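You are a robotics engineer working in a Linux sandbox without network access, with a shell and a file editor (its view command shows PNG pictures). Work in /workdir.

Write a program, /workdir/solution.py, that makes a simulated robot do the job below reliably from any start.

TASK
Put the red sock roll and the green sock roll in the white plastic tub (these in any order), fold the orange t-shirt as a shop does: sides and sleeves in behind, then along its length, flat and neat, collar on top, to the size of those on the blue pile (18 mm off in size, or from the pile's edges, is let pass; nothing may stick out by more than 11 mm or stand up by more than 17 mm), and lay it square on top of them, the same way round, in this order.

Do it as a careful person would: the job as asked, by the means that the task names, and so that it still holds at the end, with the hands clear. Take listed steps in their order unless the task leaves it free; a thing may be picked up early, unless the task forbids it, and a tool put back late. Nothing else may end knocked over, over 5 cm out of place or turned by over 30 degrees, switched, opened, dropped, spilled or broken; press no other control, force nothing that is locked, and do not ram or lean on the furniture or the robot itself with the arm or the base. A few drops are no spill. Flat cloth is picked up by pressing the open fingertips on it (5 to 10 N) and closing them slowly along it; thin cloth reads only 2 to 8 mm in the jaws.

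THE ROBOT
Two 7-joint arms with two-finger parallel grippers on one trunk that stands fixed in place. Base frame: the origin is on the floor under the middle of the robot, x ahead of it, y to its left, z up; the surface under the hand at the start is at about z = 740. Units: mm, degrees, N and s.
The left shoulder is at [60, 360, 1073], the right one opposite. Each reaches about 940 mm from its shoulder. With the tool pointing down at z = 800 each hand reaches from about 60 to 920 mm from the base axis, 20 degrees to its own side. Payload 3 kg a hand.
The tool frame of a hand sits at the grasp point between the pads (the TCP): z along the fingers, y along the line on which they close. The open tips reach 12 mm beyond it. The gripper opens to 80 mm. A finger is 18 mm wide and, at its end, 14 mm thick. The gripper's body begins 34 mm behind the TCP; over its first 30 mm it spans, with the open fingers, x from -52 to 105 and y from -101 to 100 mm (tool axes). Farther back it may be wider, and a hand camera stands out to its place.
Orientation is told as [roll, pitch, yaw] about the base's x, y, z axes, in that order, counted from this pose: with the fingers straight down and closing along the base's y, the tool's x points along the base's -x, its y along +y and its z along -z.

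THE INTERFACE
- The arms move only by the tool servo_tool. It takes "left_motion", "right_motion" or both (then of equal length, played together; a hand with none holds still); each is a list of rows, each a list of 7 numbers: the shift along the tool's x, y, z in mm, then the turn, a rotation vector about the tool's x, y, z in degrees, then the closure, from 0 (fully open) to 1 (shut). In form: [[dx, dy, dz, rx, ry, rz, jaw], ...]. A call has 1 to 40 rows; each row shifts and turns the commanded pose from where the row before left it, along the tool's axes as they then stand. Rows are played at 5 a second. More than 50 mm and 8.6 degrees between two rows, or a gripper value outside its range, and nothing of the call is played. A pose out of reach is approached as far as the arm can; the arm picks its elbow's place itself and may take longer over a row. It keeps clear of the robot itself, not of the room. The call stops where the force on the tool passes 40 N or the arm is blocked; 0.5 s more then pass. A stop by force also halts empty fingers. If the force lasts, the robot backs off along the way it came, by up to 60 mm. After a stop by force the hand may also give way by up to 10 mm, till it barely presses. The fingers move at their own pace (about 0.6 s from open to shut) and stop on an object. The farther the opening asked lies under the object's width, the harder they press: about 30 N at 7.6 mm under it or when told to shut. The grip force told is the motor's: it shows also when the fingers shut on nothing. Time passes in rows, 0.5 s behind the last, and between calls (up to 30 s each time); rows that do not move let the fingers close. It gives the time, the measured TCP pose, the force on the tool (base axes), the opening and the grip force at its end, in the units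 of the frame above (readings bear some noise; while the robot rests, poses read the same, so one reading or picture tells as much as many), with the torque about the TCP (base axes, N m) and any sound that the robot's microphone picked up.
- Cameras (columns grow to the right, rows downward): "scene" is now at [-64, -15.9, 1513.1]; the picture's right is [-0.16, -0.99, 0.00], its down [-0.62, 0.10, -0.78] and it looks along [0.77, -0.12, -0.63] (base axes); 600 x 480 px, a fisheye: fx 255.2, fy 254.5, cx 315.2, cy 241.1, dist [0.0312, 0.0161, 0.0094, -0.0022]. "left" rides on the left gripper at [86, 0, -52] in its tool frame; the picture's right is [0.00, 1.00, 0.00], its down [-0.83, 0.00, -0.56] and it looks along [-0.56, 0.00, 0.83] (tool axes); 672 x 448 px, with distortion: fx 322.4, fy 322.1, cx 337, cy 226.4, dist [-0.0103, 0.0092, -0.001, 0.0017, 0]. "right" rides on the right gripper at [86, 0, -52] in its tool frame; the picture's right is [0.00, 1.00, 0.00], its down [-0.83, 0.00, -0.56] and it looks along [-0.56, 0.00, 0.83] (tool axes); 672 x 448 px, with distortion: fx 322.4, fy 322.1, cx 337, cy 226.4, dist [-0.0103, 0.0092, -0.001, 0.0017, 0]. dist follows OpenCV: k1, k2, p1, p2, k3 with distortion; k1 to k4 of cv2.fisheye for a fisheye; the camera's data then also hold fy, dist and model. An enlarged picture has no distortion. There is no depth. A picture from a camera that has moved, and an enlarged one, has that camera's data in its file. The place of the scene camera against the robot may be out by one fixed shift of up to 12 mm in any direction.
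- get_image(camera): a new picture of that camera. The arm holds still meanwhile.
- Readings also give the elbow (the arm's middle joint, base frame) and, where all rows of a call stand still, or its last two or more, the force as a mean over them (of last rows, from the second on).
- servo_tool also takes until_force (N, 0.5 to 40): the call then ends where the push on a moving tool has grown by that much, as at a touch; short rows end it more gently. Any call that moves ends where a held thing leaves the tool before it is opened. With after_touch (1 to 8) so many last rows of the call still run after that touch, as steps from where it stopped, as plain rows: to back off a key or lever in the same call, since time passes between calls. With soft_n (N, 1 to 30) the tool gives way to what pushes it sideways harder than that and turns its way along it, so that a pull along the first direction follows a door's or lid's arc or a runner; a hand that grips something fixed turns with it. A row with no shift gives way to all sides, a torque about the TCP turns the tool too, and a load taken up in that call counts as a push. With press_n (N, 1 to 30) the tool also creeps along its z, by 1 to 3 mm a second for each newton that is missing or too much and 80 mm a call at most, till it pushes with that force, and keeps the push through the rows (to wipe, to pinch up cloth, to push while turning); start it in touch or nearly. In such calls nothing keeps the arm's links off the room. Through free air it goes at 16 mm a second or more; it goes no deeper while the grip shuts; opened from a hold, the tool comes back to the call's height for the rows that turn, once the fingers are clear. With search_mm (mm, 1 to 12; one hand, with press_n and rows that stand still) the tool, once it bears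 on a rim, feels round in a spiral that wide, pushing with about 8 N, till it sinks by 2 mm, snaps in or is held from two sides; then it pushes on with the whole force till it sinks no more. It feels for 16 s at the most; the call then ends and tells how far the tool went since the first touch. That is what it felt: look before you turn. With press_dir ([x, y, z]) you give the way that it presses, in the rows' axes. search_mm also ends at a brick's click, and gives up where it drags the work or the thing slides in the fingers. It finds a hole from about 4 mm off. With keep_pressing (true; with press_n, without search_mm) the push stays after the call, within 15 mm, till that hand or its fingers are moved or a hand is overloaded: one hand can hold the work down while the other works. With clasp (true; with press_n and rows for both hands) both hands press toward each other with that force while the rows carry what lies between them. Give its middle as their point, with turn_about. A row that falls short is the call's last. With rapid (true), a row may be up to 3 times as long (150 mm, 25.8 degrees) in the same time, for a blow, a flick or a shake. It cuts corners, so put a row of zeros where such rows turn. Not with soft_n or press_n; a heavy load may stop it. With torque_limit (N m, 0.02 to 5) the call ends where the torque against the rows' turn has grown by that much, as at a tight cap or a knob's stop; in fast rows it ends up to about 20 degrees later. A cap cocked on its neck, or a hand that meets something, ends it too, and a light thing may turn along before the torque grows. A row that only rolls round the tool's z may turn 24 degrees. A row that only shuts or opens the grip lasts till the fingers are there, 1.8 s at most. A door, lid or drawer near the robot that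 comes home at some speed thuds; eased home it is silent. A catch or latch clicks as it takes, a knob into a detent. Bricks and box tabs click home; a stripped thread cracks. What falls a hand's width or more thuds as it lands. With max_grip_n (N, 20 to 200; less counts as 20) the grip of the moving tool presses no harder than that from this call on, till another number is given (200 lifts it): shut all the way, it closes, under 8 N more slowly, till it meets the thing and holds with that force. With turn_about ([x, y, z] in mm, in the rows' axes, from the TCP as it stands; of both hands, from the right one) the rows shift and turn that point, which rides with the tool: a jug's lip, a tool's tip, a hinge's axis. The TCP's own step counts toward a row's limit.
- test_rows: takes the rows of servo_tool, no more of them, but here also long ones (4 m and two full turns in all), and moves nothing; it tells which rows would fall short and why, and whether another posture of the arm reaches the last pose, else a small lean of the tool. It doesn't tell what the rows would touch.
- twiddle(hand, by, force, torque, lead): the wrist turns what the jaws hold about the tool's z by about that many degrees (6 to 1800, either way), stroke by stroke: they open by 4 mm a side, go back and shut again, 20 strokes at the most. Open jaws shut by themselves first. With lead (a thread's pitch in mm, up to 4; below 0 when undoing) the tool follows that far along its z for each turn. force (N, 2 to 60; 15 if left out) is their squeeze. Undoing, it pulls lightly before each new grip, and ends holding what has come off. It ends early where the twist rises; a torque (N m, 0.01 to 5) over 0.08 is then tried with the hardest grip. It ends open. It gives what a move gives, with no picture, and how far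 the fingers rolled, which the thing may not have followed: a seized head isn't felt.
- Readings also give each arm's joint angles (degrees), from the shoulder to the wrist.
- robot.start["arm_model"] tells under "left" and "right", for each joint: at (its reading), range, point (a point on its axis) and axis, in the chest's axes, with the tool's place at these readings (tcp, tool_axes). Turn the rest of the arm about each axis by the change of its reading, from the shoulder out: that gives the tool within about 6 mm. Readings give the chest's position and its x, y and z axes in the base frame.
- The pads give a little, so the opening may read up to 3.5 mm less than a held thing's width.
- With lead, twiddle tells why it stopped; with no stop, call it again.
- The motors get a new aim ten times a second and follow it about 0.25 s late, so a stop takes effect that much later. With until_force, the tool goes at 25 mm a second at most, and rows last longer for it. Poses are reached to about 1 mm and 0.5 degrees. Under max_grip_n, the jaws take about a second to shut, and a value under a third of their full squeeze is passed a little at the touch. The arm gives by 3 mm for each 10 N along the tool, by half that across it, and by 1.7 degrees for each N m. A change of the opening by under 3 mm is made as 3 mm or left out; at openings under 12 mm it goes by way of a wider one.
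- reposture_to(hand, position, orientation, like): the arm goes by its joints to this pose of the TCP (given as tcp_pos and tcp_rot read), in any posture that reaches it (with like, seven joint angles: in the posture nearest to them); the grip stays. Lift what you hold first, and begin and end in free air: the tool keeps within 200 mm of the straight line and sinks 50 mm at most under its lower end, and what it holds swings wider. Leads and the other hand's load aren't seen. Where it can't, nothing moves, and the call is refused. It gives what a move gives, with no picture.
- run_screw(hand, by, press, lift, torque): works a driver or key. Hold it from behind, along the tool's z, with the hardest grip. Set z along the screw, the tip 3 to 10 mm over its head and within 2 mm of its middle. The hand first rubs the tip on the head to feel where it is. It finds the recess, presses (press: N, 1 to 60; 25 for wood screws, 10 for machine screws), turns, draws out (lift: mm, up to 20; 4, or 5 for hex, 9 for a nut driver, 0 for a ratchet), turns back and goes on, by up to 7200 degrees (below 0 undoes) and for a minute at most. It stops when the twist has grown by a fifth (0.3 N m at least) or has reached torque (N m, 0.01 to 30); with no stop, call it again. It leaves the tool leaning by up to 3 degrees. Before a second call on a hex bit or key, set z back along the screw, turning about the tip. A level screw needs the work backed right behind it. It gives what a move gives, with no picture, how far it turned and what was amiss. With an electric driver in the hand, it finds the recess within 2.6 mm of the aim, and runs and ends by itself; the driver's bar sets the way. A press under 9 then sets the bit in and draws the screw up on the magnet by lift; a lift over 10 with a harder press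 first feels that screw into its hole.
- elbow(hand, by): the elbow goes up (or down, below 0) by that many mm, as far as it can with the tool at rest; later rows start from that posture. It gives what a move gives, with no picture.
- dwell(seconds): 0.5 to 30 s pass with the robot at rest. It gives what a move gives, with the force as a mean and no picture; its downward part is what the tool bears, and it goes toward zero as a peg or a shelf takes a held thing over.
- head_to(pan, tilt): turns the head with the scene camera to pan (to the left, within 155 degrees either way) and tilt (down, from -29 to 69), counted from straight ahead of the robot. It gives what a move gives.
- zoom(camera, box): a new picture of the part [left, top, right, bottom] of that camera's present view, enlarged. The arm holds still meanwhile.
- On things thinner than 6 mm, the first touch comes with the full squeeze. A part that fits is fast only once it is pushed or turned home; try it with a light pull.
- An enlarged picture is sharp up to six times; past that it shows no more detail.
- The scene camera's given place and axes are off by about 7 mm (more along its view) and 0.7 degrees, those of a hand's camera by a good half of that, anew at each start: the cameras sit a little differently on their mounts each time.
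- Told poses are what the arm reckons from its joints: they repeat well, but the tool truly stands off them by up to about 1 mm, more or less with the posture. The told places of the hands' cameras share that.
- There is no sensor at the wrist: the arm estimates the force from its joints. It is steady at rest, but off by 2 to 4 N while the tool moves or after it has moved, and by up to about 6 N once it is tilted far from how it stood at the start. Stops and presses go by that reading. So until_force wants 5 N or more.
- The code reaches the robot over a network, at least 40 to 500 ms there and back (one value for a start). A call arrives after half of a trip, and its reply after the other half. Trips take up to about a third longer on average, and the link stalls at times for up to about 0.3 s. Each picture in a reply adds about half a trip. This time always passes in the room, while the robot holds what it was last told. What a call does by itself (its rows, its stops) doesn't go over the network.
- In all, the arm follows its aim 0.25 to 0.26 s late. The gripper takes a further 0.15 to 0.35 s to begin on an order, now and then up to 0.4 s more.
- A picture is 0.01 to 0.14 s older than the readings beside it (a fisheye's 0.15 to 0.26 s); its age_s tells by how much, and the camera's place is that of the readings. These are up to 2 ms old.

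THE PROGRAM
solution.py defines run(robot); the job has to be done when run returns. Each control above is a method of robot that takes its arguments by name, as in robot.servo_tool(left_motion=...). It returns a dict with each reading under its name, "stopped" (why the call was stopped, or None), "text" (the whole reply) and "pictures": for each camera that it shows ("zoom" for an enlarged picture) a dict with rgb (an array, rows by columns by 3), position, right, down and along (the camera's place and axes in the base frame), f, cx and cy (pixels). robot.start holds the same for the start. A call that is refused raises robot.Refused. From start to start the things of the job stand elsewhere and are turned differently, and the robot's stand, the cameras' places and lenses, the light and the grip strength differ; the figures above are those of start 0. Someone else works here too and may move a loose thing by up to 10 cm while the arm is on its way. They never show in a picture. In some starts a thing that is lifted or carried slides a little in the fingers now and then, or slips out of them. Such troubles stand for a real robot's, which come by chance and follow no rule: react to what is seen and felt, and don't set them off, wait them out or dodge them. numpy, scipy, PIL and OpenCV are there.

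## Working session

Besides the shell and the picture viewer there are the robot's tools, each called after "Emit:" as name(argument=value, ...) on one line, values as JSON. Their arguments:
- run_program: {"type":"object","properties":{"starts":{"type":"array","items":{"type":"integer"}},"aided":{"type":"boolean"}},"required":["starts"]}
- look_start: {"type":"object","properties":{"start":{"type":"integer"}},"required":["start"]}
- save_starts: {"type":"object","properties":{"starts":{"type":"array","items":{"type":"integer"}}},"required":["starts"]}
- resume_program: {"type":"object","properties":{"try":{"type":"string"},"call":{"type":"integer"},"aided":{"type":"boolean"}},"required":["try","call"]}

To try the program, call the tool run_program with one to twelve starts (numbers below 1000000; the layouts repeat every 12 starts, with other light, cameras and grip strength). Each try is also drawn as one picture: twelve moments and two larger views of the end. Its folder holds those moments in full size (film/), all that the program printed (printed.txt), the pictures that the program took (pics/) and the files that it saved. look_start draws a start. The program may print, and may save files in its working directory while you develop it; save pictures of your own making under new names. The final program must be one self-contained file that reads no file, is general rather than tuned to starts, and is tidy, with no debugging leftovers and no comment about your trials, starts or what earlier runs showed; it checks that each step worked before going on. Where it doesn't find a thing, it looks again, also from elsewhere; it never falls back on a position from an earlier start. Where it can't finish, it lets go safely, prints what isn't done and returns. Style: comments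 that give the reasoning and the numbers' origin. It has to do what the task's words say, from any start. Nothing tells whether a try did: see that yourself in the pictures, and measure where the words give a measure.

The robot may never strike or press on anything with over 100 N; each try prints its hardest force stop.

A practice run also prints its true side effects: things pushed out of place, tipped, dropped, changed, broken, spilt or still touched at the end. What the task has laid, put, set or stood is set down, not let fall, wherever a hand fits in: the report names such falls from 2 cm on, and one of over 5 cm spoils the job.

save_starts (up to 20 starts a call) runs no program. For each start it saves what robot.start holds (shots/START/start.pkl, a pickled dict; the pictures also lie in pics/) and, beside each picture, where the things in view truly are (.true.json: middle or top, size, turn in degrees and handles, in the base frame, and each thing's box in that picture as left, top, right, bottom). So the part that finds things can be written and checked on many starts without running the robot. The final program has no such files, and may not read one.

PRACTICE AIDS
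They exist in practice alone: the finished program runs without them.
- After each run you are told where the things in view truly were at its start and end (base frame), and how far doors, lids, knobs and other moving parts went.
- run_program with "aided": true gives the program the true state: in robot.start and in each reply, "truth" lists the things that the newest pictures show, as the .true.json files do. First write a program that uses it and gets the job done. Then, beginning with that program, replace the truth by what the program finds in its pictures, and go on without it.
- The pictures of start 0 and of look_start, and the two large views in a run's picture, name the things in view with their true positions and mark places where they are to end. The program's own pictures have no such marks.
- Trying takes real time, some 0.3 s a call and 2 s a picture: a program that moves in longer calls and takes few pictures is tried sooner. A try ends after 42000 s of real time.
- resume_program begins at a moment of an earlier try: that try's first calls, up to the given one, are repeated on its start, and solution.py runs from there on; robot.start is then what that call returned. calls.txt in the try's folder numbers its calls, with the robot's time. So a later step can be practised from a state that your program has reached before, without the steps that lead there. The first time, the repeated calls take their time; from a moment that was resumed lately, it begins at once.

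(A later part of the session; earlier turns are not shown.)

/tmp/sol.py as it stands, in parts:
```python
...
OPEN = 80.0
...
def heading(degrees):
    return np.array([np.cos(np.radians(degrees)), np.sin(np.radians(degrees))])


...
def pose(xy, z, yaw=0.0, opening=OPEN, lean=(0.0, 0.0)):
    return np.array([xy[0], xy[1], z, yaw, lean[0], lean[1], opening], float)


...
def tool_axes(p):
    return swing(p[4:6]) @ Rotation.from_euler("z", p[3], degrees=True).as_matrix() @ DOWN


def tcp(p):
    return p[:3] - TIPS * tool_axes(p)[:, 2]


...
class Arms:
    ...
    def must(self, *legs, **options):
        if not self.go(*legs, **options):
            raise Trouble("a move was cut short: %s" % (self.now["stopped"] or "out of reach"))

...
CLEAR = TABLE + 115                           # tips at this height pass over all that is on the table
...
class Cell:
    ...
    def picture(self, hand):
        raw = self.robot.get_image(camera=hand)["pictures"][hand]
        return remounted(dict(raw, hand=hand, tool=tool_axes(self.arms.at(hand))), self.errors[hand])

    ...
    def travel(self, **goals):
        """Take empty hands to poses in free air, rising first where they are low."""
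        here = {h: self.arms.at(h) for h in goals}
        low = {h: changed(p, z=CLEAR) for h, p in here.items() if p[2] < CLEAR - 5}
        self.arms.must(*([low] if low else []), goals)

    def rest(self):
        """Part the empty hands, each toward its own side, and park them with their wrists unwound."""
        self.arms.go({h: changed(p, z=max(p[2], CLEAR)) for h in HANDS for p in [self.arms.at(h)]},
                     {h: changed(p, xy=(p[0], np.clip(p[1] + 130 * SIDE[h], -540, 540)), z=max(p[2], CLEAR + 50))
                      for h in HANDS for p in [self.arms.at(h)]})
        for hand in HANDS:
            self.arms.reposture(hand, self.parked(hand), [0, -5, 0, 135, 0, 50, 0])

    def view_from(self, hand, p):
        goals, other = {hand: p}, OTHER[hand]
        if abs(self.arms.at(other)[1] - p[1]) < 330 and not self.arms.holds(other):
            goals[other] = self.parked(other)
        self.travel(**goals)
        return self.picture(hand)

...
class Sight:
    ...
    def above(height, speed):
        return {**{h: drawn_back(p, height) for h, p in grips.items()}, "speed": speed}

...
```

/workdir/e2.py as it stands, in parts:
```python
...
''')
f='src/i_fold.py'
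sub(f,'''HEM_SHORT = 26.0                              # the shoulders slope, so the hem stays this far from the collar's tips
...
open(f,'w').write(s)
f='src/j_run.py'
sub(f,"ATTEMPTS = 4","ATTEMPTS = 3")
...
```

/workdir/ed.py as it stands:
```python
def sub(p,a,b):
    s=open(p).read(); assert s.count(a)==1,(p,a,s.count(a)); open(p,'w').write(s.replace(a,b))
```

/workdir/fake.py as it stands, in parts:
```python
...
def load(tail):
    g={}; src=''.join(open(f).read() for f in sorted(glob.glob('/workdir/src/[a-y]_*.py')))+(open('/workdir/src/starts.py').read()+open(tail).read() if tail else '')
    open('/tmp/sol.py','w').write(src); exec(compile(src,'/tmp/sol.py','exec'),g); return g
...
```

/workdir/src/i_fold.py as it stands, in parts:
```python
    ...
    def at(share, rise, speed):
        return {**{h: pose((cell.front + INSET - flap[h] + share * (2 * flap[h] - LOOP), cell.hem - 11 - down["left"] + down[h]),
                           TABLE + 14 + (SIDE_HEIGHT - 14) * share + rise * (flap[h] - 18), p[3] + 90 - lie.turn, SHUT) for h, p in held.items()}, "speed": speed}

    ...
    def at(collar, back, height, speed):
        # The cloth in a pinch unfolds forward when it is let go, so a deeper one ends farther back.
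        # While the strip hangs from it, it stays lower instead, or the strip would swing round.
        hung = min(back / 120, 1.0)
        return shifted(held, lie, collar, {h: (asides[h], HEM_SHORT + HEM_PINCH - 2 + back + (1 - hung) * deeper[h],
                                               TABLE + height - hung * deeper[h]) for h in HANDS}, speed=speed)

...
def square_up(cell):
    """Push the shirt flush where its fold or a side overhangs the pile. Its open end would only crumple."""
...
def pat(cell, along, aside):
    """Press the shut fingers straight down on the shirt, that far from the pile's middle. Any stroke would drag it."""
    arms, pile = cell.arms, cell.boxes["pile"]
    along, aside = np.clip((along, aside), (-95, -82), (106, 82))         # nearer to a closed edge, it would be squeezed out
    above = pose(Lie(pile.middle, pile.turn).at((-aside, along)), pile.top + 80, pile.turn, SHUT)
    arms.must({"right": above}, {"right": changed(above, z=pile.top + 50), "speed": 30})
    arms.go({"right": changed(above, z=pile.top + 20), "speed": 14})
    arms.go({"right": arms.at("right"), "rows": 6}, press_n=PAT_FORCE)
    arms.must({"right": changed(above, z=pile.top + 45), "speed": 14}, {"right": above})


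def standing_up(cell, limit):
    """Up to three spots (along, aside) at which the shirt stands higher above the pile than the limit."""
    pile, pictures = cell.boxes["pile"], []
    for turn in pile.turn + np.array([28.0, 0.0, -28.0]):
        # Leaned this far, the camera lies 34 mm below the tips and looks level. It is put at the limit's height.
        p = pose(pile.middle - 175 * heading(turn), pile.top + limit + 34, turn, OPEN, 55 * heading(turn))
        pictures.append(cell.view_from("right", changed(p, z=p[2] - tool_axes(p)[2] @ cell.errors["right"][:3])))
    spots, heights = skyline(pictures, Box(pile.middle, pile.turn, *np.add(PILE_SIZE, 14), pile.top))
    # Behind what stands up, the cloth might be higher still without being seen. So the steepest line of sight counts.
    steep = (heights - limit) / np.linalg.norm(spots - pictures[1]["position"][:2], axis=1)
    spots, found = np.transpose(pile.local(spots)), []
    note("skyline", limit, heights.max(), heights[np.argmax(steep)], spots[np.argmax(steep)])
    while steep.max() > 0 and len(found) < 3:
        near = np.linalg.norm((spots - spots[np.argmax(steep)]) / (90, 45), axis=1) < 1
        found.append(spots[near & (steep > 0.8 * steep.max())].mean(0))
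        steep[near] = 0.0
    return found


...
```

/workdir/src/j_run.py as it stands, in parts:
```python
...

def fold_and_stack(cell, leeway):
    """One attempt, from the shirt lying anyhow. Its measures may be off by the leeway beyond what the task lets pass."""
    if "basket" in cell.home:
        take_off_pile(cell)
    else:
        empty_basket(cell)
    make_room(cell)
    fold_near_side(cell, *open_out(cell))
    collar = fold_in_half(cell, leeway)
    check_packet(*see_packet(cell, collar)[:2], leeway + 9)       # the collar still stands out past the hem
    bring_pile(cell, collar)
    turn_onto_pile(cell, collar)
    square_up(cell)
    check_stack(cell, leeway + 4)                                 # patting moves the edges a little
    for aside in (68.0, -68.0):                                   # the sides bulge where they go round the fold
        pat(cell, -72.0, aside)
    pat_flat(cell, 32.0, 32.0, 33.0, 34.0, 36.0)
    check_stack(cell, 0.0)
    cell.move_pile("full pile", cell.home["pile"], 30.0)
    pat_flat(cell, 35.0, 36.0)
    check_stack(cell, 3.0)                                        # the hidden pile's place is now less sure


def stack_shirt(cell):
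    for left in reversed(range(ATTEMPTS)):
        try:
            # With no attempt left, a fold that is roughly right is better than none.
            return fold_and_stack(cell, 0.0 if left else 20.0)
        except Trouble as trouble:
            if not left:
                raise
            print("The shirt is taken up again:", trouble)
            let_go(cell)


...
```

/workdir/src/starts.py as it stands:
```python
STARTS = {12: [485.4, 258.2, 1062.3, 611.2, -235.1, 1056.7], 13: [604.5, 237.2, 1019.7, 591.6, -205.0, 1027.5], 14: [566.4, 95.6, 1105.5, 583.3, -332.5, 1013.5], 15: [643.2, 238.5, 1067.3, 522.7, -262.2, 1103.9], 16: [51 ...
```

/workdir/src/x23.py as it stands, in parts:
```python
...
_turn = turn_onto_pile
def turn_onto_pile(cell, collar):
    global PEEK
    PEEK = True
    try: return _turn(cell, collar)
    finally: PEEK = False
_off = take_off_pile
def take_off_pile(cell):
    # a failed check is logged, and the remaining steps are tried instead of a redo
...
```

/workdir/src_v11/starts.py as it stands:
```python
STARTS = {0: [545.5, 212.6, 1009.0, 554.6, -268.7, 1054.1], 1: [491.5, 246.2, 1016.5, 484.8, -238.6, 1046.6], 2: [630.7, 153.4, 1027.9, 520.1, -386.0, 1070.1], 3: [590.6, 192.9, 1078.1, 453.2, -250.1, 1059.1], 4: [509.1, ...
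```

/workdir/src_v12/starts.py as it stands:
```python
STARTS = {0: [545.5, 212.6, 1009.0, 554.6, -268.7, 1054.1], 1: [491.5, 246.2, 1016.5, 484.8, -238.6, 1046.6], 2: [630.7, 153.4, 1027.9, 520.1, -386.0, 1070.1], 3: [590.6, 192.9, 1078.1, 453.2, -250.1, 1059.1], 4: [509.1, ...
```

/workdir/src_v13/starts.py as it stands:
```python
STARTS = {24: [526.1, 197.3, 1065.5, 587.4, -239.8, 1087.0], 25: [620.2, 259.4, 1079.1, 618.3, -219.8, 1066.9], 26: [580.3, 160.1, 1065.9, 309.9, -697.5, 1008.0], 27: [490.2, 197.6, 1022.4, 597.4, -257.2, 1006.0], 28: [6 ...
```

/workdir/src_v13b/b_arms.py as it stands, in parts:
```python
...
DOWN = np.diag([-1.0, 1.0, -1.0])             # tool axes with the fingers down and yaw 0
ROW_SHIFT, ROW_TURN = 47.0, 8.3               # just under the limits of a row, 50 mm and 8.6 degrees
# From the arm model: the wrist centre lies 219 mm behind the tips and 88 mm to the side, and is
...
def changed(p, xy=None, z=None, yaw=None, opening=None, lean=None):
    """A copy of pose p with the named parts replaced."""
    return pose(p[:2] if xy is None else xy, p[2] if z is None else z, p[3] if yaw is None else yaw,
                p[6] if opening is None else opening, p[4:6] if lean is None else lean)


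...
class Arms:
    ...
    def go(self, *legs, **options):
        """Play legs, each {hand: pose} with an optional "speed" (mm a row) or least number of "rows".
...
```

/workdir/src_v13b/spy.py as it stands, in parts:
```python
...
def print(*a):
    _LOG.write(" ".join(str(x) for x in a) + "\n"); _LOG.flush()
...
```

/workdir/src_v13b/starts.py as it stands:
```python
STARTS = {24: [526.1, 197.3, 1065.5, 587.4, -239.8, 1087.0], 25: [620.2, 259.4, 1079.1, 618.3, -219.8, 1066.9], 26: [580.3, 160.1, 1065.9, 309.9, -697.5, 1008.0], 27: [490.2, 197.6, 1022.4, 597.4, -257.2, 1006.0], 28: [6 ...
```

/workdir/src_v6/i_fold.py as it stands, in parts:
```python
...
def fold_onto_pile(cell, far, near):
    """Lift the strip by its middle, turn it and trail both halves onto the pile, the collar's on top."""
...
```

```bash
cd /workdir && cat kin.py | head -60; python3 -c "
import pickle
s=pickle.load(open('shots/0/start.pkl','rb'))
for j in s['arm_model']['right']['joints'] if isinstance(s['arm_model']['right'],dict) and 'joints' in s['arm_model']['right'] else [s['arm_model']['right']]: print(j)
"
```

```text
"""offline arm model for choosing poses"""
import pickle, numpy as np
from scipy.spatial.transform import Rotation as Rot
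M = pickle.load(open('/workdir/shots/0/start.pkl','rb'))['arm_model']
DOWN = np.diag([-1.0, 1.0, -1.0])
def att(r=0,p=0,y=0): return Rot.from_euler('xyz',[r,p,y],degrees=True).as_matrix()@DOWN
def rod(a,t):
    K=np.array([[0,-a[2],a[1]],[a[2],0,-a[0]],[-a[1],a[0],0]]);return np.eye(3)+np.sin(t)*K+(1-np.cos(t))*K@K
def fk(h,q):
    m=M[h];R=np.eye(3);t=np.array([0,0,1073.]);P=[];A=[]
    for i in range(7):
        a=np.array(m['axis'][i]);a/=np.linalg.norm(a);p=np.array(m['point'][i])
        P.append(R@p+t);A.append(R@a)
        S=rod(a,np.radians(q[i]-m['at'][i]));t=t+R@(p-S@p);R=R@S
    return R@np.array(m['tcp'])+t,R@np.array(m['tool_axes']).T,np.array(P),np.array(A)
def ik(h,p,R,q=None,it=60):
    m=M[h];q=np.array(m['at'] if q is None else q,float);lo,hi=np.array(m['range']).T
    home=np.array([0,10,0,115,0,65,q[6]])
    for k in range(it):
        x,S,P,A=fk(h,q);e=np.r_[(p-x)/300,Rot.from_matrix(R@S.T).as_rotvec()]
        J=np.vstack([np.cross(A,x-P).T/300,A.T]);Ji=J.T@np.linalg.inv(J@J.T+1e-3*np.eye(6))
        n=np.linalg.norm(e);e=e*min(1,0.4/(n+1e-9))
        d=np.degrees(Ji@e)
        if k<it-15: d+=(np.eye(7)-Ji@J)@(0.1*(home-q)*np.array([.2,0,1,0,.3,0,0])+np.maximum(0,lo+20-q)*.5-np.maximum(0,q-hi+20)*.5)
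        q=np.clip(q+d,lo,hi)
    x,S,P,A=fk(h,q)
    return q,np.linalg.norm(p-x),np.degrees(np.linalg.norm(Rot.from_matrix(R@S.T).as_rotvec())),P
def show(h,p,rpy,q=None):
    R=att(*rpy) if len(np.shape(rpy))==1 else rpy
    q,e,a,P=ik(h,np.array(p,float),R,q)
    print(h,p,rpy if len(np.shape(rpy))==1 else '','q',np.round(q).astype(int),'err %.0f %.0f'%(e,a),'elbow',np.round(P[3]),'wrist',np.round(P[4]),'d %.0f'%np.linalg.norm(P[4]-P[0]))
    return q
{'at': [5.79, -6.5, 4.55, 128.75, 0.62, 57.76, 10.0], 'range': [[-164.0, 164.0], [-99.0, 99.0], [-164.0, 164.0], [6.0, 174.0], [-164.0, 164.0], [-33.0, 179.0], [-209.0, 119.0]], 'point': [[60.0, -360.0, 0.0], [60.0, -360.0, 0.0], [24.4, -363.6, 314.0], [105.1, -348.9, 323.3], [468.1, -284.1, 188.0], [468.1, -284.1, 188.0], [554.7, -268.8, 81.0]], 'axis': [[0.0, 0.0, 1.0], [-0.1009, 0.9949, 0.0], [-0.1126, -0.0114, 0.9936], [-0.1789, 0.9838, -0.009], [0.8327, 0.1465, -0.5339], [-0.1732, 0.9849, 0.0002], [-0.0006, 0.0001, -1.0]], 'slides': [False, False, False, False, False, False, False], 'tcp': [554.6, -268.8, -19.0], 'tool_axes': [[-1.0, 0.0005, 0.0006], [0.0005, 1.0, 0.0001], [-0.0006, 0.0001, -1.0]]}
```

```bash
cd /workdir && cat > t_side.py <<'E'
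import numpy as np, kin, fake
g=fake.load(None); pose,heading,tool_axes,tcp=g['pose'],g['heading'],g['tool_axes'],g['tcp']
np.set_printoptions(precision=0,suppress=True,linewidth=200)
for mid in ((685,-215),(675,-338),(675,-515)):
  for lean in (55,48,44,40,36):
    out=[]
    for turn in (31,3,-25):
        p=pose(np.array(mid)-175*heading(turn),0,turn,80,lean*heading(turn)); A=tool_axes(p)
        cam=tcp(p)+A@[86,0,-52]; p[2]=781+32-cam[2]
        q,e,a,P=kin.ik('right',tcp(p),A,[0,0,0,140,0,0,0],it=80)
        out.append('%s e%.0f/%.0f'%(np.round(q).astype(int),e,a))
    print(mid,lean,'tips %.0f'%(p[2]-781),*out)
E
python3 t_side.py
```

```text
(685, -215) 55 tips 66 [-66  49  53 160 -16 -33 -52] e43/11 [ 65  35 -35 164  15 -33  27] e107/27 [ 83  47 -32 127 101 -33 -17] e0/0
(685, -215) 48 tips 53 [-51  37  41 158 -21 -33 -34] e31/8 [ 56  31 -28 162  13 -33  22] e74/19 [ 74  42 -24 126 101 -32 -23] e0/0
(685, -215) 44 tips 46 [-42  33  33 157 -24 -33 -25] e20/5 [ 49  29 -22 160  13 -33  17] e55/14 [ 68  40 -18 125 102 -32 -28] e0/0
(685, -215) 40 tips 38 [-33  29  24 155 -28 -33 -18] e8/2 [ 42  27 -16 159  14 -33  13] e35/9 [101  48 -56 144  28  -3  54] e0/0
(685, -215) 36 tips 31 [-27  27  19 154 -31 -31 -12] e0/0 [ 36  25 -10 157  17 -33   8] e14/4 [ 32  20  -4 136 -88  27 119] e0/16
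(675, -338) 55 tips 66 [  78  -73 -102  156   37  -24 -121] e0/0 [ -4  25   3 173  -2 -33  -3] e155/40 [ 88  47 -47 156  45 -31  38] e0/0
(675, -338) 48 tips 53 [-74  39  38 151 -56 -29 -21] e0/0 [ -2  25   3 169  -1 -33  -2] e112/29 [ 76  38 -38 154  49 -31  25] e0/0
(675, -338) 44 tips 46 [-67  35  33 150 -58 -28 -15] e0/0 [ -2  25   3 167  -1 -33  -2] e87/22 [105  64 -61 141 123   9 -33] e0/0
(675, -338) 40 tips 38 [-62  33  29 149 -60 -25 -10] e0/0 [ -1  24   2 165  -1 -33  -2] e62/16 [ 98  56 -58 139 123   6 -40] e0/0
(675, -338) 36 tips 31 [-55  31  23 147 -65 -24  -1] e0/0 [ -1  23   2 163  -1 -33  -1] e38/10 [ 91  48 -53 138 121   2 -44] e0/0
(675, -515) 55 tips 66 [  67  -58 -110  142   18    9 -107] e0/0 [-92  49  52 161 -16 -33 -51] e52/13 [ 45  38 -41 165  14 -33  34] e102/26
(675, -515) 48 tips 53 [ -77   48   28  112 -126  -33   44] e9/2 [-77  36  40 159 -21 -33 -33] e38/10 [ 35  32 -33 163  12 -33  26] e72/18
(675, -515) 44 tips 46 [ -35   20   -1  134   84   40 -141] e0/0 [-67  32  31 158 -24 -33 -25] e28/7 [ 27  29 -27 161  13 -33  21] e54/14
(675, -515) 40 tips 38 [ -33   21   -1  133   82   36 -138] e0/0 [-58  28  23 157 -27 -33 -17] e15/4 [ 20  27 -20 160  14 -33  16] e35/9
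(675, -515) 36 tips 31 [ -32   22    0  133   78   33 -134] e0/0 [-49  26  14 155 -32 -33  -9] e0/0 [ 13  25 -14 158  16 -33  11] e15/4
```

```bash
cd /workdir && cat t_sd2.py; sed -n 1,149p src/c_vision.py
```

```text
from packet import *
Box=g['Box']; heading=g['heading']; across=g['across']; project=g['project']
for s in (34,36,37,38,39,40,41,42,43,44,45,47):
    run='runs/028_start%s'%s
    st=[json.loads(l) for l in open(run+'/state.jsonl')][-1]; pile=Box(*st['boxes']['pile'])
    pics=[fixed(run,f,n) for n,c,t,f in before(run,'side')]
    along,aside,up=np.mgrid[-126:127:3.,-111:112:3.,-25:15:0.5]
    flat=pile.middle+along[...,None]*heading(pile.turn)+aside[...,None]*across(heading(pile.turn))
    pts=np.concatenate([flat,(781+up)[...,None]],-1)
    solid=np.ones(up.shape,bool); each=[]
    for p in pics:
        t=g['tints'](p); m=((t[...,1]-t[...,0])>0.6).astype(np.float32)
        u,v=project(p,pts); k=g['map_coordinates'](m,[v,u],order=1)>0.5; solid&=k
    H=np.where(solid,up,-25).max(-1); i,j=np.unravel_index(H.argmax(),H.shape)
    # heap
    n,c,t,f=before(run,'heap')[0]; p=fixed(run,f,n); tt=g['tints'](p); 
    warm=(tt[...,0]-tt[...,1])
    b=Box(*st['boxes']['basket']); zz=np.arange(805,850,0.5); yy=np.arange(-90,90,1.)
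    P=np.stack(np.broadcast_arrays(b.middle[0]+5,b.middle[1]+yy[:,None],zz[None,:]),-1); u,v=project(p,P)
    w=g['map_coordinates'](warm,[v,u],order=1)
    tops=[zz[(w>th).any(0)].max() for th in (-0.3,-0.15,0,0.15)]
    print(s,'max',H.max(),'at',along[i,j,0],aside[i,j,0],'cam z %.1f'%pics[1]['position'][2],'| heap',tops,'wall %.2f'%np.median(w[:,-5:]), 'orange p10 %.2f p50 %.2f'%tuple(np.percentile(w[w>-0.15],[10,50])))


# ---------------------------------------------------------------- seeing
# Pictures are redrawn as plans: views from straight above of a level plane, GRID mm to a pixel,
# with the far side up and the robot's left on the left.

GRID = 1.5
PLAN_X = 1270.0 - GRID * np.arange(560)
PLAN_Y = 750.0 - GRID * np.arange(1060)


def project(picture, points):
    """Column and row at which points of the base frame appear in a picture."""
    d = np.asarray(points, float) - picture["position"]
    depth = np.maximum(d @ picture["along"], 1e-6)
    x, y = d @ picture["right"] / depth, d @ picture["down"] / depth
    if picture.get("model") == "fisheye":
        r = np.hypot(x, y) + 1e-9
        t, k = np.arctan(r), picture["dist"]
        s = t * (1 + k[0] * t ** 2 + k[1] * t ** 4 + k[2] * t ** 6 + k[3] * t ** 8) / r
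        x, y = x * s, y * s
    elif "dist" in picture:
        k1, k2, p1, p2, k3 = picture["dist"]
        r2 = np.minimum(x * x + y * y, 4.0)
        s = 1 + k1 * r2 + k2 * r2 ** 2 + k3 * r2 ** 3
        x, y = (x * s + 2 * p1 * x * y + p2 * (r2 + 2 * x * x), y * s + p1 * (r2 + 2 * y * y) + 2 * p2 * x * y)
    return picture["cx"] + picture["f"] * x, picture["cy"] + picture.get("fy", picture["f"]) * y


def to_base(rows, columns):
    return np.stack([PLAN_X[0] - GRID * np.asarray(rows), PLAN_Y[0] - GRID * np.asarray(columns)], -1)


def to_plan(points):
    """Column and row in a plan of flat points."""
    points = np.asarray(points, float)
    return np.stack([(PLAN_Y[0] - points[..., 1]) / GRID, (PLAN_X[0] - points[..., 0]) / GRID], -1)


def plan(picture, z, layer):
    """A layer (an array the size of the picture) redrawn on the level plane at height z."""
    grid = np.stack(np.broadcast_arrays(PLAN_X[:, None], PLAN_Y[None, :], z), -1).astype(np.float32)
    u, v = project(picture, grid)
    return cv2.remap(layer, u.astype(np.float32), v.astype(np.float32), cv2.INTER_LINEAR)


def unhidden(picture):
    """Pixels of a hand camera that its own open fingers, low on both sides, cannot cover."""
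    v, u = np.indices(picture["rgb"].shape[:2])
    down, aside = (v - picture["cy"]) / picture["f"], np.abs(u - picture["cx"]) / picture["f"]
    return (down < 0.245) | (aside < 0.32) | (aside > 0.4 + down)


def tints(picture):
    """Log red/green, log blue/green and log brightness, each less that of the wooden top.

    Ratios do not change in a shadow, and taking the wood's off removes the camera's colour cast.
    """
    logs = np.log(cv2.GaussianBlur(picture["rgb"], (0, 0), 0.7).astype(np.float32) + 3)
    t = np.dstack([logs[..., 0] - logs[..., 1], logs[..., 2] - logs[..., 1], logs[..., 1]])
    # The wood is sought among the pixels that show the plane of the top within the arms' reach.
    # Under all casts its ratios lie near 0.22 and -0.33, so the search starts there.
    u, v = project(picture, np.mgrid[560:1100:6, -450:350:6, TABLE:TABLE + 1].reshape(3, -1).T)
    seen = (u >= 0) & (u < t.shape[1]) & (v >= 0) & (v < t.shape[0])
    some, wood = t[v[seen].astype(int), u[seen].astype(int)], np.array([0.22, -0.33, 4.8])
    for spread in (0.13, 0.09, 0.06):
        near = (np.abs(some[:, :2] - wood[:2]).max(1) < spread) & (some[:, 2] > 4.0)
        if near.sum() > 50:
            wood = np.median(some[near], axis=0)
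    return t - wood.astype(np.float32)


def coloured(picture, colour):
    """Mask of a colour. The bounds lie about half way between its tints and the wood's (0, 0)."""
    red, blue, light = np.moveaxis(tints(picture), -1, 0)
    if colour == "orange":                    # tints about (0.16, -0.41)
        mask = (red - blue > 0.27) & (blue < -0.14) & (red > -0.02) & (red < 0.45) & (light > -2.0)
    elif colour == "red":                     # (0.73, 0.23)
        mask = (red > 0.42) & (light > -1.8)
    elif colour == "green":                   # (-0.66, -0.15)
        mask = (red < -0.3) & (blue < 0.12) & (red + blue < -0.35) & (light > -1.8)
    elif colour == "blue":                    # (-0.48, 0.6), against grey as well
        mask = (blue - red > 0.72) & (blue > 0.35)
    elif colour == "warm":                    # against the grey wall; seen from the side, orange cloth shines like wood
        mask = red - blue > -0.15
    elif colour == "wood":
        mask = (np.abs(red) < 0.13) & (np.abs(blue) < 0.14) & (light > -1.0)
    else:                                     # white or grey, (-0.2, 0.25)
        mask = (blue - red > 0.2) & (blue - red < 0.72) & (blue > 0.08) & (light > -1.6)
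    return mask.astype(np.float32)


def patches(mask, least):
    """The connected patches of a plan mask with at least that area (mm2), largest first."""
    count, labels, stats, _ = cv2.connectedComponentsWithStats(mask.astype(np.uint8), connectivity=4)
    order = sorted(range(1, count), key=lambda k: -stats[k, cv2.CC_STAT_AREA])
    return [labels == k for k in order if stats[k, cv2.CC_STAT_AREA] * GRID ** 2 >= least]


def points_of(mask):
    return to_base(*np.nonzero(mask))


def opened(mask, size):
    disc = cv2.getStructuringElement(cv2.MORPH_ELLIPSE, (size, size))
    return cv2.morphologyEx(mask.astype(np.uint8), cv2.MORPH_OPEN, disc) > 0


def box_round(points, top):
    middle, (a, b), turn = cv2.minAreaRect(points.astype(np.float32))
    return Box(middle, wrap(turn if a >= b else turn + 90, 180), max(a, b) + GRID, min(a, b) + GRID, top)


# Colour, the lowest and highest level of its outline, its top, its rough length and width, and by
# what share these may be off. A roll is oval, so its width depends on how it lies.
THINGS = {
    "red sock roll": ("red", 754.0, 770.0, 785.0, 66.0, 42.0, 0.4),
    "green sock roll": ("green", 754.0, 770.0, 785.0, 66.0, 42.0, 0.4),
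    "tub": ("grey", 750.0, 785.0, 785.0, 182.0, 129.0, 0.25),
    "basket": ("grey", 750.0, 800.0, 800.0, 310.0, 234.0, 0.15),
    "pile": ("blue", 750.0, 776.0, 781.0, 230.0, 207.0, 0.2),
    "full pile": ("blue", 750.0, 790.0, 781.0, 240.0, 214.0, 0.45),
}
# What lies in or on a thing belongs to its footprint.
CONTENTS = {"basket": ("orange",), "tub": ("red", "green"), "full pile": ("orange",)}


def find_box(picture, name, left_edge=np.inf):
    """The footprint of a thing that is wholly in view, or None.

    Redrawn at its top's height, a thing's sides smear toward the camera; redrawn at its foot's,
    away from it. What both plans share is the footprint. Past the table's left edge lies the room,
    which is as grey as the basket.
    """
    colour, low, high, top, length, width, leeway = THINGS[name]
    mask, clear = coloured(picture, colour), unhidden(picture).astype(np.float32)
    for content in CONTENTS.get(name, ()):
        mask = np.maximum(mask, cv2.dilate(coloured(picture, content), np.ones((5, 5))))
    shared = (plan(picture, low, mask * clear) > 0.5) & (plan(picture, high, mask * clear) > 0.5) & (PLAN_Y < left_edge)
    unseen = np.minimum(plan(picture, low, clear), plan(picture, high, clear)) < 0.5
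    unseen = cv2.dilate(unseen.astype(np.uint8), np.ones((5, 5))) > 0
    for patch in patches(opened(binary_fill_holes(shared), 19 if name == "basket" else 3), 0.45 * length * width):
        box = box_round(points_of(patch), top)
        # A thing that touches the edge of the view may be cut off, so its size must fit closely.
        allowed = 0.06 if (patch & unseen).any() else leeway
        if max(abs(box.length / length - 1), abs(box.width / width - 1)) < allowed:
            return box
    return None
```

```bash
cd /workdir && python3 - <<'E'
import pickle,glob,numpy as np
from scipy.spatial.transform import Rotation as R
np.set_printoptions(precision=1,suppress=True)
D=np.diag([-1.,1,-1])
for n in list(range(0,20))+list(range(24,36)):
    s=pickle.load(open(f'shots/{n}/start.pkl','rb'))
    A=R.from_euler('xyz',s['right_tcp_rot'],degrees=True).as_matrix()@D
    p=s['pictures']['right']
    print(n,A.T@(p['position']-np.array(s['right_tcp_pos'])),A.T@p['along']*100,round(p['f']),end=' | ' if n%2==0 else '\n')
E
```

```text
0 [ 86.4  -0.3 -52.1] [-56.3  -0.2  82.7] 322 | 1 [ 86.3   0.1 -52.4] [-56.2  -0.1  82.7] 322
2 [ 86.4  -0.1 -52.5] [-56.3  -0.1  82.7] 322 | 3 [ 86.6   0.  -52.2] [-56.3   0.1  82.7] 322
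4 [ 87.9  -0.3 -51. ] [-56.2  -0.2  82.7] 322 | 5 [ 86.2   0.2 -52.4] [-56.3  -0.   82.7] 322
6 [ 86.6  -0.  -52.1] [-56.1   0.1  82.8] 322 | 7 [ 86.4   0.3 -52. ] [-56.2  -0.   82.7] 322
8 [ 86.2   0.2 -52.3] [-56.2   0.   82.7] 322 | 9 [ 86.2  -0.1 -52. ] [-56.1   0.1  82.8] 322
10 [ 86.2   0.1 -52.1] [-56.4   0.1  82.6] 322 | 11 [ 86.2   0.  -52.3] [-56.1   0.1  82.8] 322
12 [ 86.7  -0.3 -52.2] [-56.2   0.1  82.7] 322 | 13 [ 86.1  -0.1 -51.9] [-56.3  -0.   82.7] 322
14 [ 86.9  -0.1 -52.1] [-56.4   0.   82.6] 322 | 15 [ 86.5   0.4 -52.1] [-56.2  -0.1  82.7] 322
16 [ 86.1  -0.2 -52.4] [-56.2  -0.1  82.7] 322 | 17 [ 86.4   0.3 -52. ] [-56.2   0.1  82.7] 322
18 [ 86.4  -0.2 -52.4] [-56.2  -0.1  82.7] 322 | 19 [ 86.5  -0.2 -52.2] [-56.2  -0.2  82.7] 322
24 [ 86.    0.1 -52.3] [-56.2   0.1  82.7] 322 | 25 [ 86.3  -0.  -52.1] [-56.3  -0.1  82.7] 322
26 [ 87.7  -0.1 -51.3] [-56.3  -0.   82.7] 322 | 27 [ 86.2   0.2 -51.8] [-56.2   0.1  82.7] 322
28 [ 86.   -0.2 -52.2] [-56.3   0.1  82.7] 322 | 29 [ 86.2  -0.3 -52. ] [-56.3  -0.1  82.6] 322
30 [ 86.3  -0.1 -52.1] [-56.2  -0.1  82.7] 322 | 31 [ 86.9   0.1 -52. ] [-56.2  -0.   82.7] 322
32 [ 86.4   0.  -52.2] [-56.2  -0.   82.7] 322 | 33 [ 86.1  -0.1 -52.3] [-56.2  -0.2  82.7] 322
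34 [ 86.6  -0.2 -52. ] [-56.2  -0.1  82.7] 322 | 35 [ 84.   -0.4 -48.3] [-56.2  -0.1  82.7] 322
```

```bash
cd /workdir && cat ed.py && python3 - <<'E'
from ed import sub
sub('src/i_fold.py','''    pile, pictures = cell.boxes["pile"], []
    for turn in pile.turn + np.array([28.0, 0.0, -28.0]):
        # Leaned this far, the camera lies 34 mm below the tips and looks level. It is put at the limit's height.
        p = pose(pile.middle - 175 * heading(turn), pile.top + limit + 34, turn, OPEN, 55 * heading(turn))
        pictures.append(cell.view_from("right", changed(p, z=p[2] - tool_axes(p)[2] @ cell.errors["right"][:3])))
''','''    pile, pictures = cell.boxes["pile"], []
    cell.travel(right=pose(pile.middle - 110 * heading(pile.turn + 28), CLEAR + 20, pile.turn + 28, OPEN, 25 * heading(pile.turn + 28)))
    for turn in pile.turn + np.array([28.0, 0.0, -28.0]):
        # Leaned this far, the camera sees level past the tips. It is put at the limit's height.
        # The arm is near its limits here. If it falls short, the picture serves as it is.
        p = pose(pile.middle - 175 * heading(turn), 0.0, turn, OPEN, 46 * heading(turn))
        camera = tcp(p) + tool_axes(p) @ (CAMERA + cell.errors["right"][:3])
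        cell.arms.go({"right": changed(p, z=pile.top + limit - camera[2])})
        pictures.append(cell.picture("right"))
    cell.arms.go({"right": pose(pile.middle - 110 * heading(turn), CLEAR + 20, turn, OPEN, 25 * heading(turn))})
''')
sub('src/b_arms.py','''ROW_SHIFT, ROW_TURN =''','''CAMERA = np.array([86.0, 0.0, -52.0])         # a hand camera's told place in the tool's axes
ROW_SHIFT, ROW_TURN =''')
E
grep -n "CAMERA" src/[a-y]_*.py
```

```text
def sub(p,a,b):
    s=open(p).read(); assert s.count(a)==1,(p,a,s.count(a)); open(p,'w').write(s.replace(a,b))
src/b_arms.py:10:CAMERA = np.array([86.0, 0.0, -52.0])         # a hand camera's told place in the tool's axes
src/i_fold.py:322:        camera = tcp(p) + tool_axes(p) @ (CAMERA + cell.errors["right"][:3])
```

```bash
cd /workdir && python3 - <<'E'
from ed import sub
sub('src/i_fold.py','''    cell.travel(right=pose(pile.middle - 110 * heading(pile.turn + 28), CLEAR + 20, pile.turn + 28, OPEN, 25 * heading(pile.turn + 28)))
''','')
sub('src/i_fold.py','''    cell.arms.go({"right": pose(pile.middle - 110 * heading(turn), CLEAR + 20, turn, OPEN, 25 * heading(turn))})
''','')
sub('src/i_fold.py','''    arms.must({"right": above}, {"right": changed(above, z=pile.top + 50), "speed": 30})
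''','''    arms.must({"right": changed(arms.at("right"), z=above[2])}, {"right": above}, {"right": changed(above, z=pile.top + 50), "speed": 30})
''')
sub('src/j_run.py','''def fold_and_stack(cell, leeway):
    """One attempt, from the shirt lying anyhow. Its measures may be off by the leeway beyond what the task lets pass."""
''','''def fold_onto_pile(cell, leeway):
    """One attempt, from the shirt lying anyhow. Its measures may be off by the leeway beyond what the task lets pass."""
''')
sub('src/j_run.py','''    turn_onto_pile(cell, collar)
    square_up(cell)
''','''    turn_onto_pile(cell, collar)


def tidy_stack(cell, leeway):
    """Square and flatten the shirt on the pile, and push that back to its place."""
    square_up(cell)
''')
sub('src/j_run.py','''        try:
            # With no attempt left, a fold that is roughly right is better than none.
            return fold_and_stack(cell, 0.0 if left else 20.0)
        except Trouble as trouble:
''','''        leeway = 0.0 if left else 20.0        # with no attempt left, a fold that is roughly right is better than none
        try:
            fold_onto_pile(cell, leeway)
            try:
                return tidy_stack(cell, leeway)
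            except Trouble as trouble:        # a second go at tidying risks less than folding anew
                print("The shirt is tidied again:", trouble)
                cell.rest()
                return tidy_stack(cell, leeway)
        except Trouble as trouble:
''')
E
sed -n 1,75p src/j_run.py; timeout 500 python3 fake.py src/x23.py 1 2>&1 | grep -v "^    " | cut -c1-150 | sed -n '/laying/,$p' | awk '!/IK/ || ++n%4==0'
```

```text
# ---------------------------------------------------------------- the job

ATTEMPTS = 3


def take_off_pile(cell):
    """If the shirt lies on the pile, trail it onto the table to the left. Hung from a corner of its fold, it comes undone."""
    pile = cell.boxes["pile"]
    for _ in range(3):
        try:
            points = look(cell, "right", pile.middle[1], pile.top + 10).points
        except Trouble:
            return
        points = points[pile.gap(points) < -28]
        if len(points) * GRID ** 2 < 1000:
            return
        spot = points[np.argmax(points @ heading(pile.turn + 135))]
        pinch(cell, plies=2, right=pinch_pose(cell, "right", spot, pile.turn + 90, slack=40.0, level=pile.top))
        last = holding("right", 640, 240, 90)
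        carry(cell, {"right": changed(cell.arms.at("right"), z=TABLE + 470), "left": cell.parked("left")},
              holding("right", 690, -20, 450), holding("right", 690, 0, 380), last, *release(last))


def fold_onto_pile(cell, leeway):
    """One attempt, from the shirt lying anyhow. Its measures may be off by the leeway beyond what the task lets pass."""
    if "basket" in cell.home:
        take_off_pile(cell)
    else:
        empty_basket(cell)
    make_room(cell)
    fold_near_side(cell, *open_out(cell))
    collar = fold_in_half(cell, leeway)
    check_packet(*see_packet(cell, collar)[:2], leeway + 9)       # the collar still stands out past the hem
    bring_pile(cell, collar)
    turn_onto_pile(cell, collar)


def tidy_stack(cell, leeway):
    """Square and flatten the shirt on the pile, and push that back to its place."""
    square_up(cell)
    check_stack(cell, leeway + 4)                                 # patting moves the edges a little
    for aside in (68.0, -68.0):                                   # the sides bulge where they go round the fold
        pat(cell, -72.0, aside)
    pat_flat(cell, 32.0, 32.0, 33.0, 34.0, 36.0)
    check_stack(cell, 0.0)
    cell.move_pile("full pile", cell.home["pile"], 30.0)
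    pat_flat(cell, 35.0, 36.0)
    check_stack(cell, 3.0)                                        # the hidden pile's place is now less sure


def stack_shirt(cell):
    for left in reversed(range(ATTEMPTS)):
        leeway = 0.0 if left else 20.0        # with no attempt left, a fold that is roughly right is better than none
        try:
            fold_onto_pile(cell, leeway)
            try:
                return tidy_stack(cell, leeway)
            except Trouble as trouble:        # a second go at tidying risks less than folding anew
                print("The shirt is tidied again:", trouble)
                cell.rest()
                return tidy_stack(cell, leeway)
        except Trouble as trouble:
            if not left:
                raise
            print("The shirt is taken up again:", trouble)
            let_go(cell)


def put_back(cell):
    """Return what was pushed aside. The task lets 50 mm and 30 degrees pass."""
    def astray(name):
        box, home = cell.boxes[name], cell.home.get(name, cell.boxes[name])
        return np.linalg.norm(box.middle - home.middle) > 38 or abs(wrap(box.turn - home.turn)) > 20
laying 123.0 -122.25 190.25 29.75 29.75
stacked [[ 660.4 -214.7] 3.0 234x212] [[ 678.  -214.8] 3.0 237x213] 1034.0
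nudge 17.576 0.0 -17.576 0.943
stacked [[ 677.7 -199.6] 3.0 235x211] [[ 678.  -214.8] 3.0 237x213] 1048.0
nudge 15.177 -1.0 0.52 15.177
stacked [[ 677.7 -231.1] 3.0 235x211] [[ 678.  -214.8] 3.0 237x213] 1158.0
nudge 16.28 1.0 -1.104 -16.28
stacked [[ 677.8 -214.8] 3.0 235x212] [[ 678.  -214.8] 3.0 237x213] 0.0
neat [[ 677.8 -214.8] 3.0 235x212] 233.245 210.776 0.828 1.025
square [-3.0, -1.0, -3.0, -1.0] -0.0 0.08
  !! IK right [ 501. -246.  839.] [ -0. -45.  10.] err 81 21 [  8.  26.  11. 163.  11. -33.  -5.]
skyline 32.0 42.349 42.349 [-128.0, -114.0]
pat [-125.0, -110.0]
pat [-125.0, 107.0]
pat [120.0, -111.0]
  !! IK right [ 514. -288.  839.] [  0. -45.  24.] err 52 13 [-42.  35.  43. 161.  -4. -33. -34.]
  !! IK right [ 499. -203.  839.] [  0. -45.  -4.] err 33 8 [ 63.  31. -27. 157.  27. -33.  21.]
skyline 32.0 22.0 22.0 [125.0, -114.0]
stacked [[ 677.8 -214.8] 3.0 235x212] [[ 678.  -214.8] 3.0 237x213] 0.0
neat [[ 677.8 -214.8] 3.0 235x212] 233.245 210.776 0.828 1.025
square [-3.0, -1.0, -3.0, -1.0] -0.0 0.08
>> push full pile [ 687. -374.] 7 t=387
skyline 35.0 22.0 22.0 [125.0, -114.0]
stacked [[ 686.8 -373.8] 6.9 235x212] [[ 688.6 -374.1] 7.0 237x213] 0.0
neat [[ 686.8 -373.8] 6.9 235x212] 233.664 210.877 0.745 0.835
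square [-5.0, -1.0, -1.0, -2.0] -0.042 0.08
>> push basket [739. 326.] -4 t=421
DONE
stacked [[ 686.8 -373.8] 6.9 235x212] [[ 688.6 -374.1] 7.0 237x213] 0.0
t=472
```

```bash
cd /workdir && cp -r src src_v14 && ./build.sh src/starts.py src/x23.py && wc -l solution.py
```

```text
1901 solution.py
```

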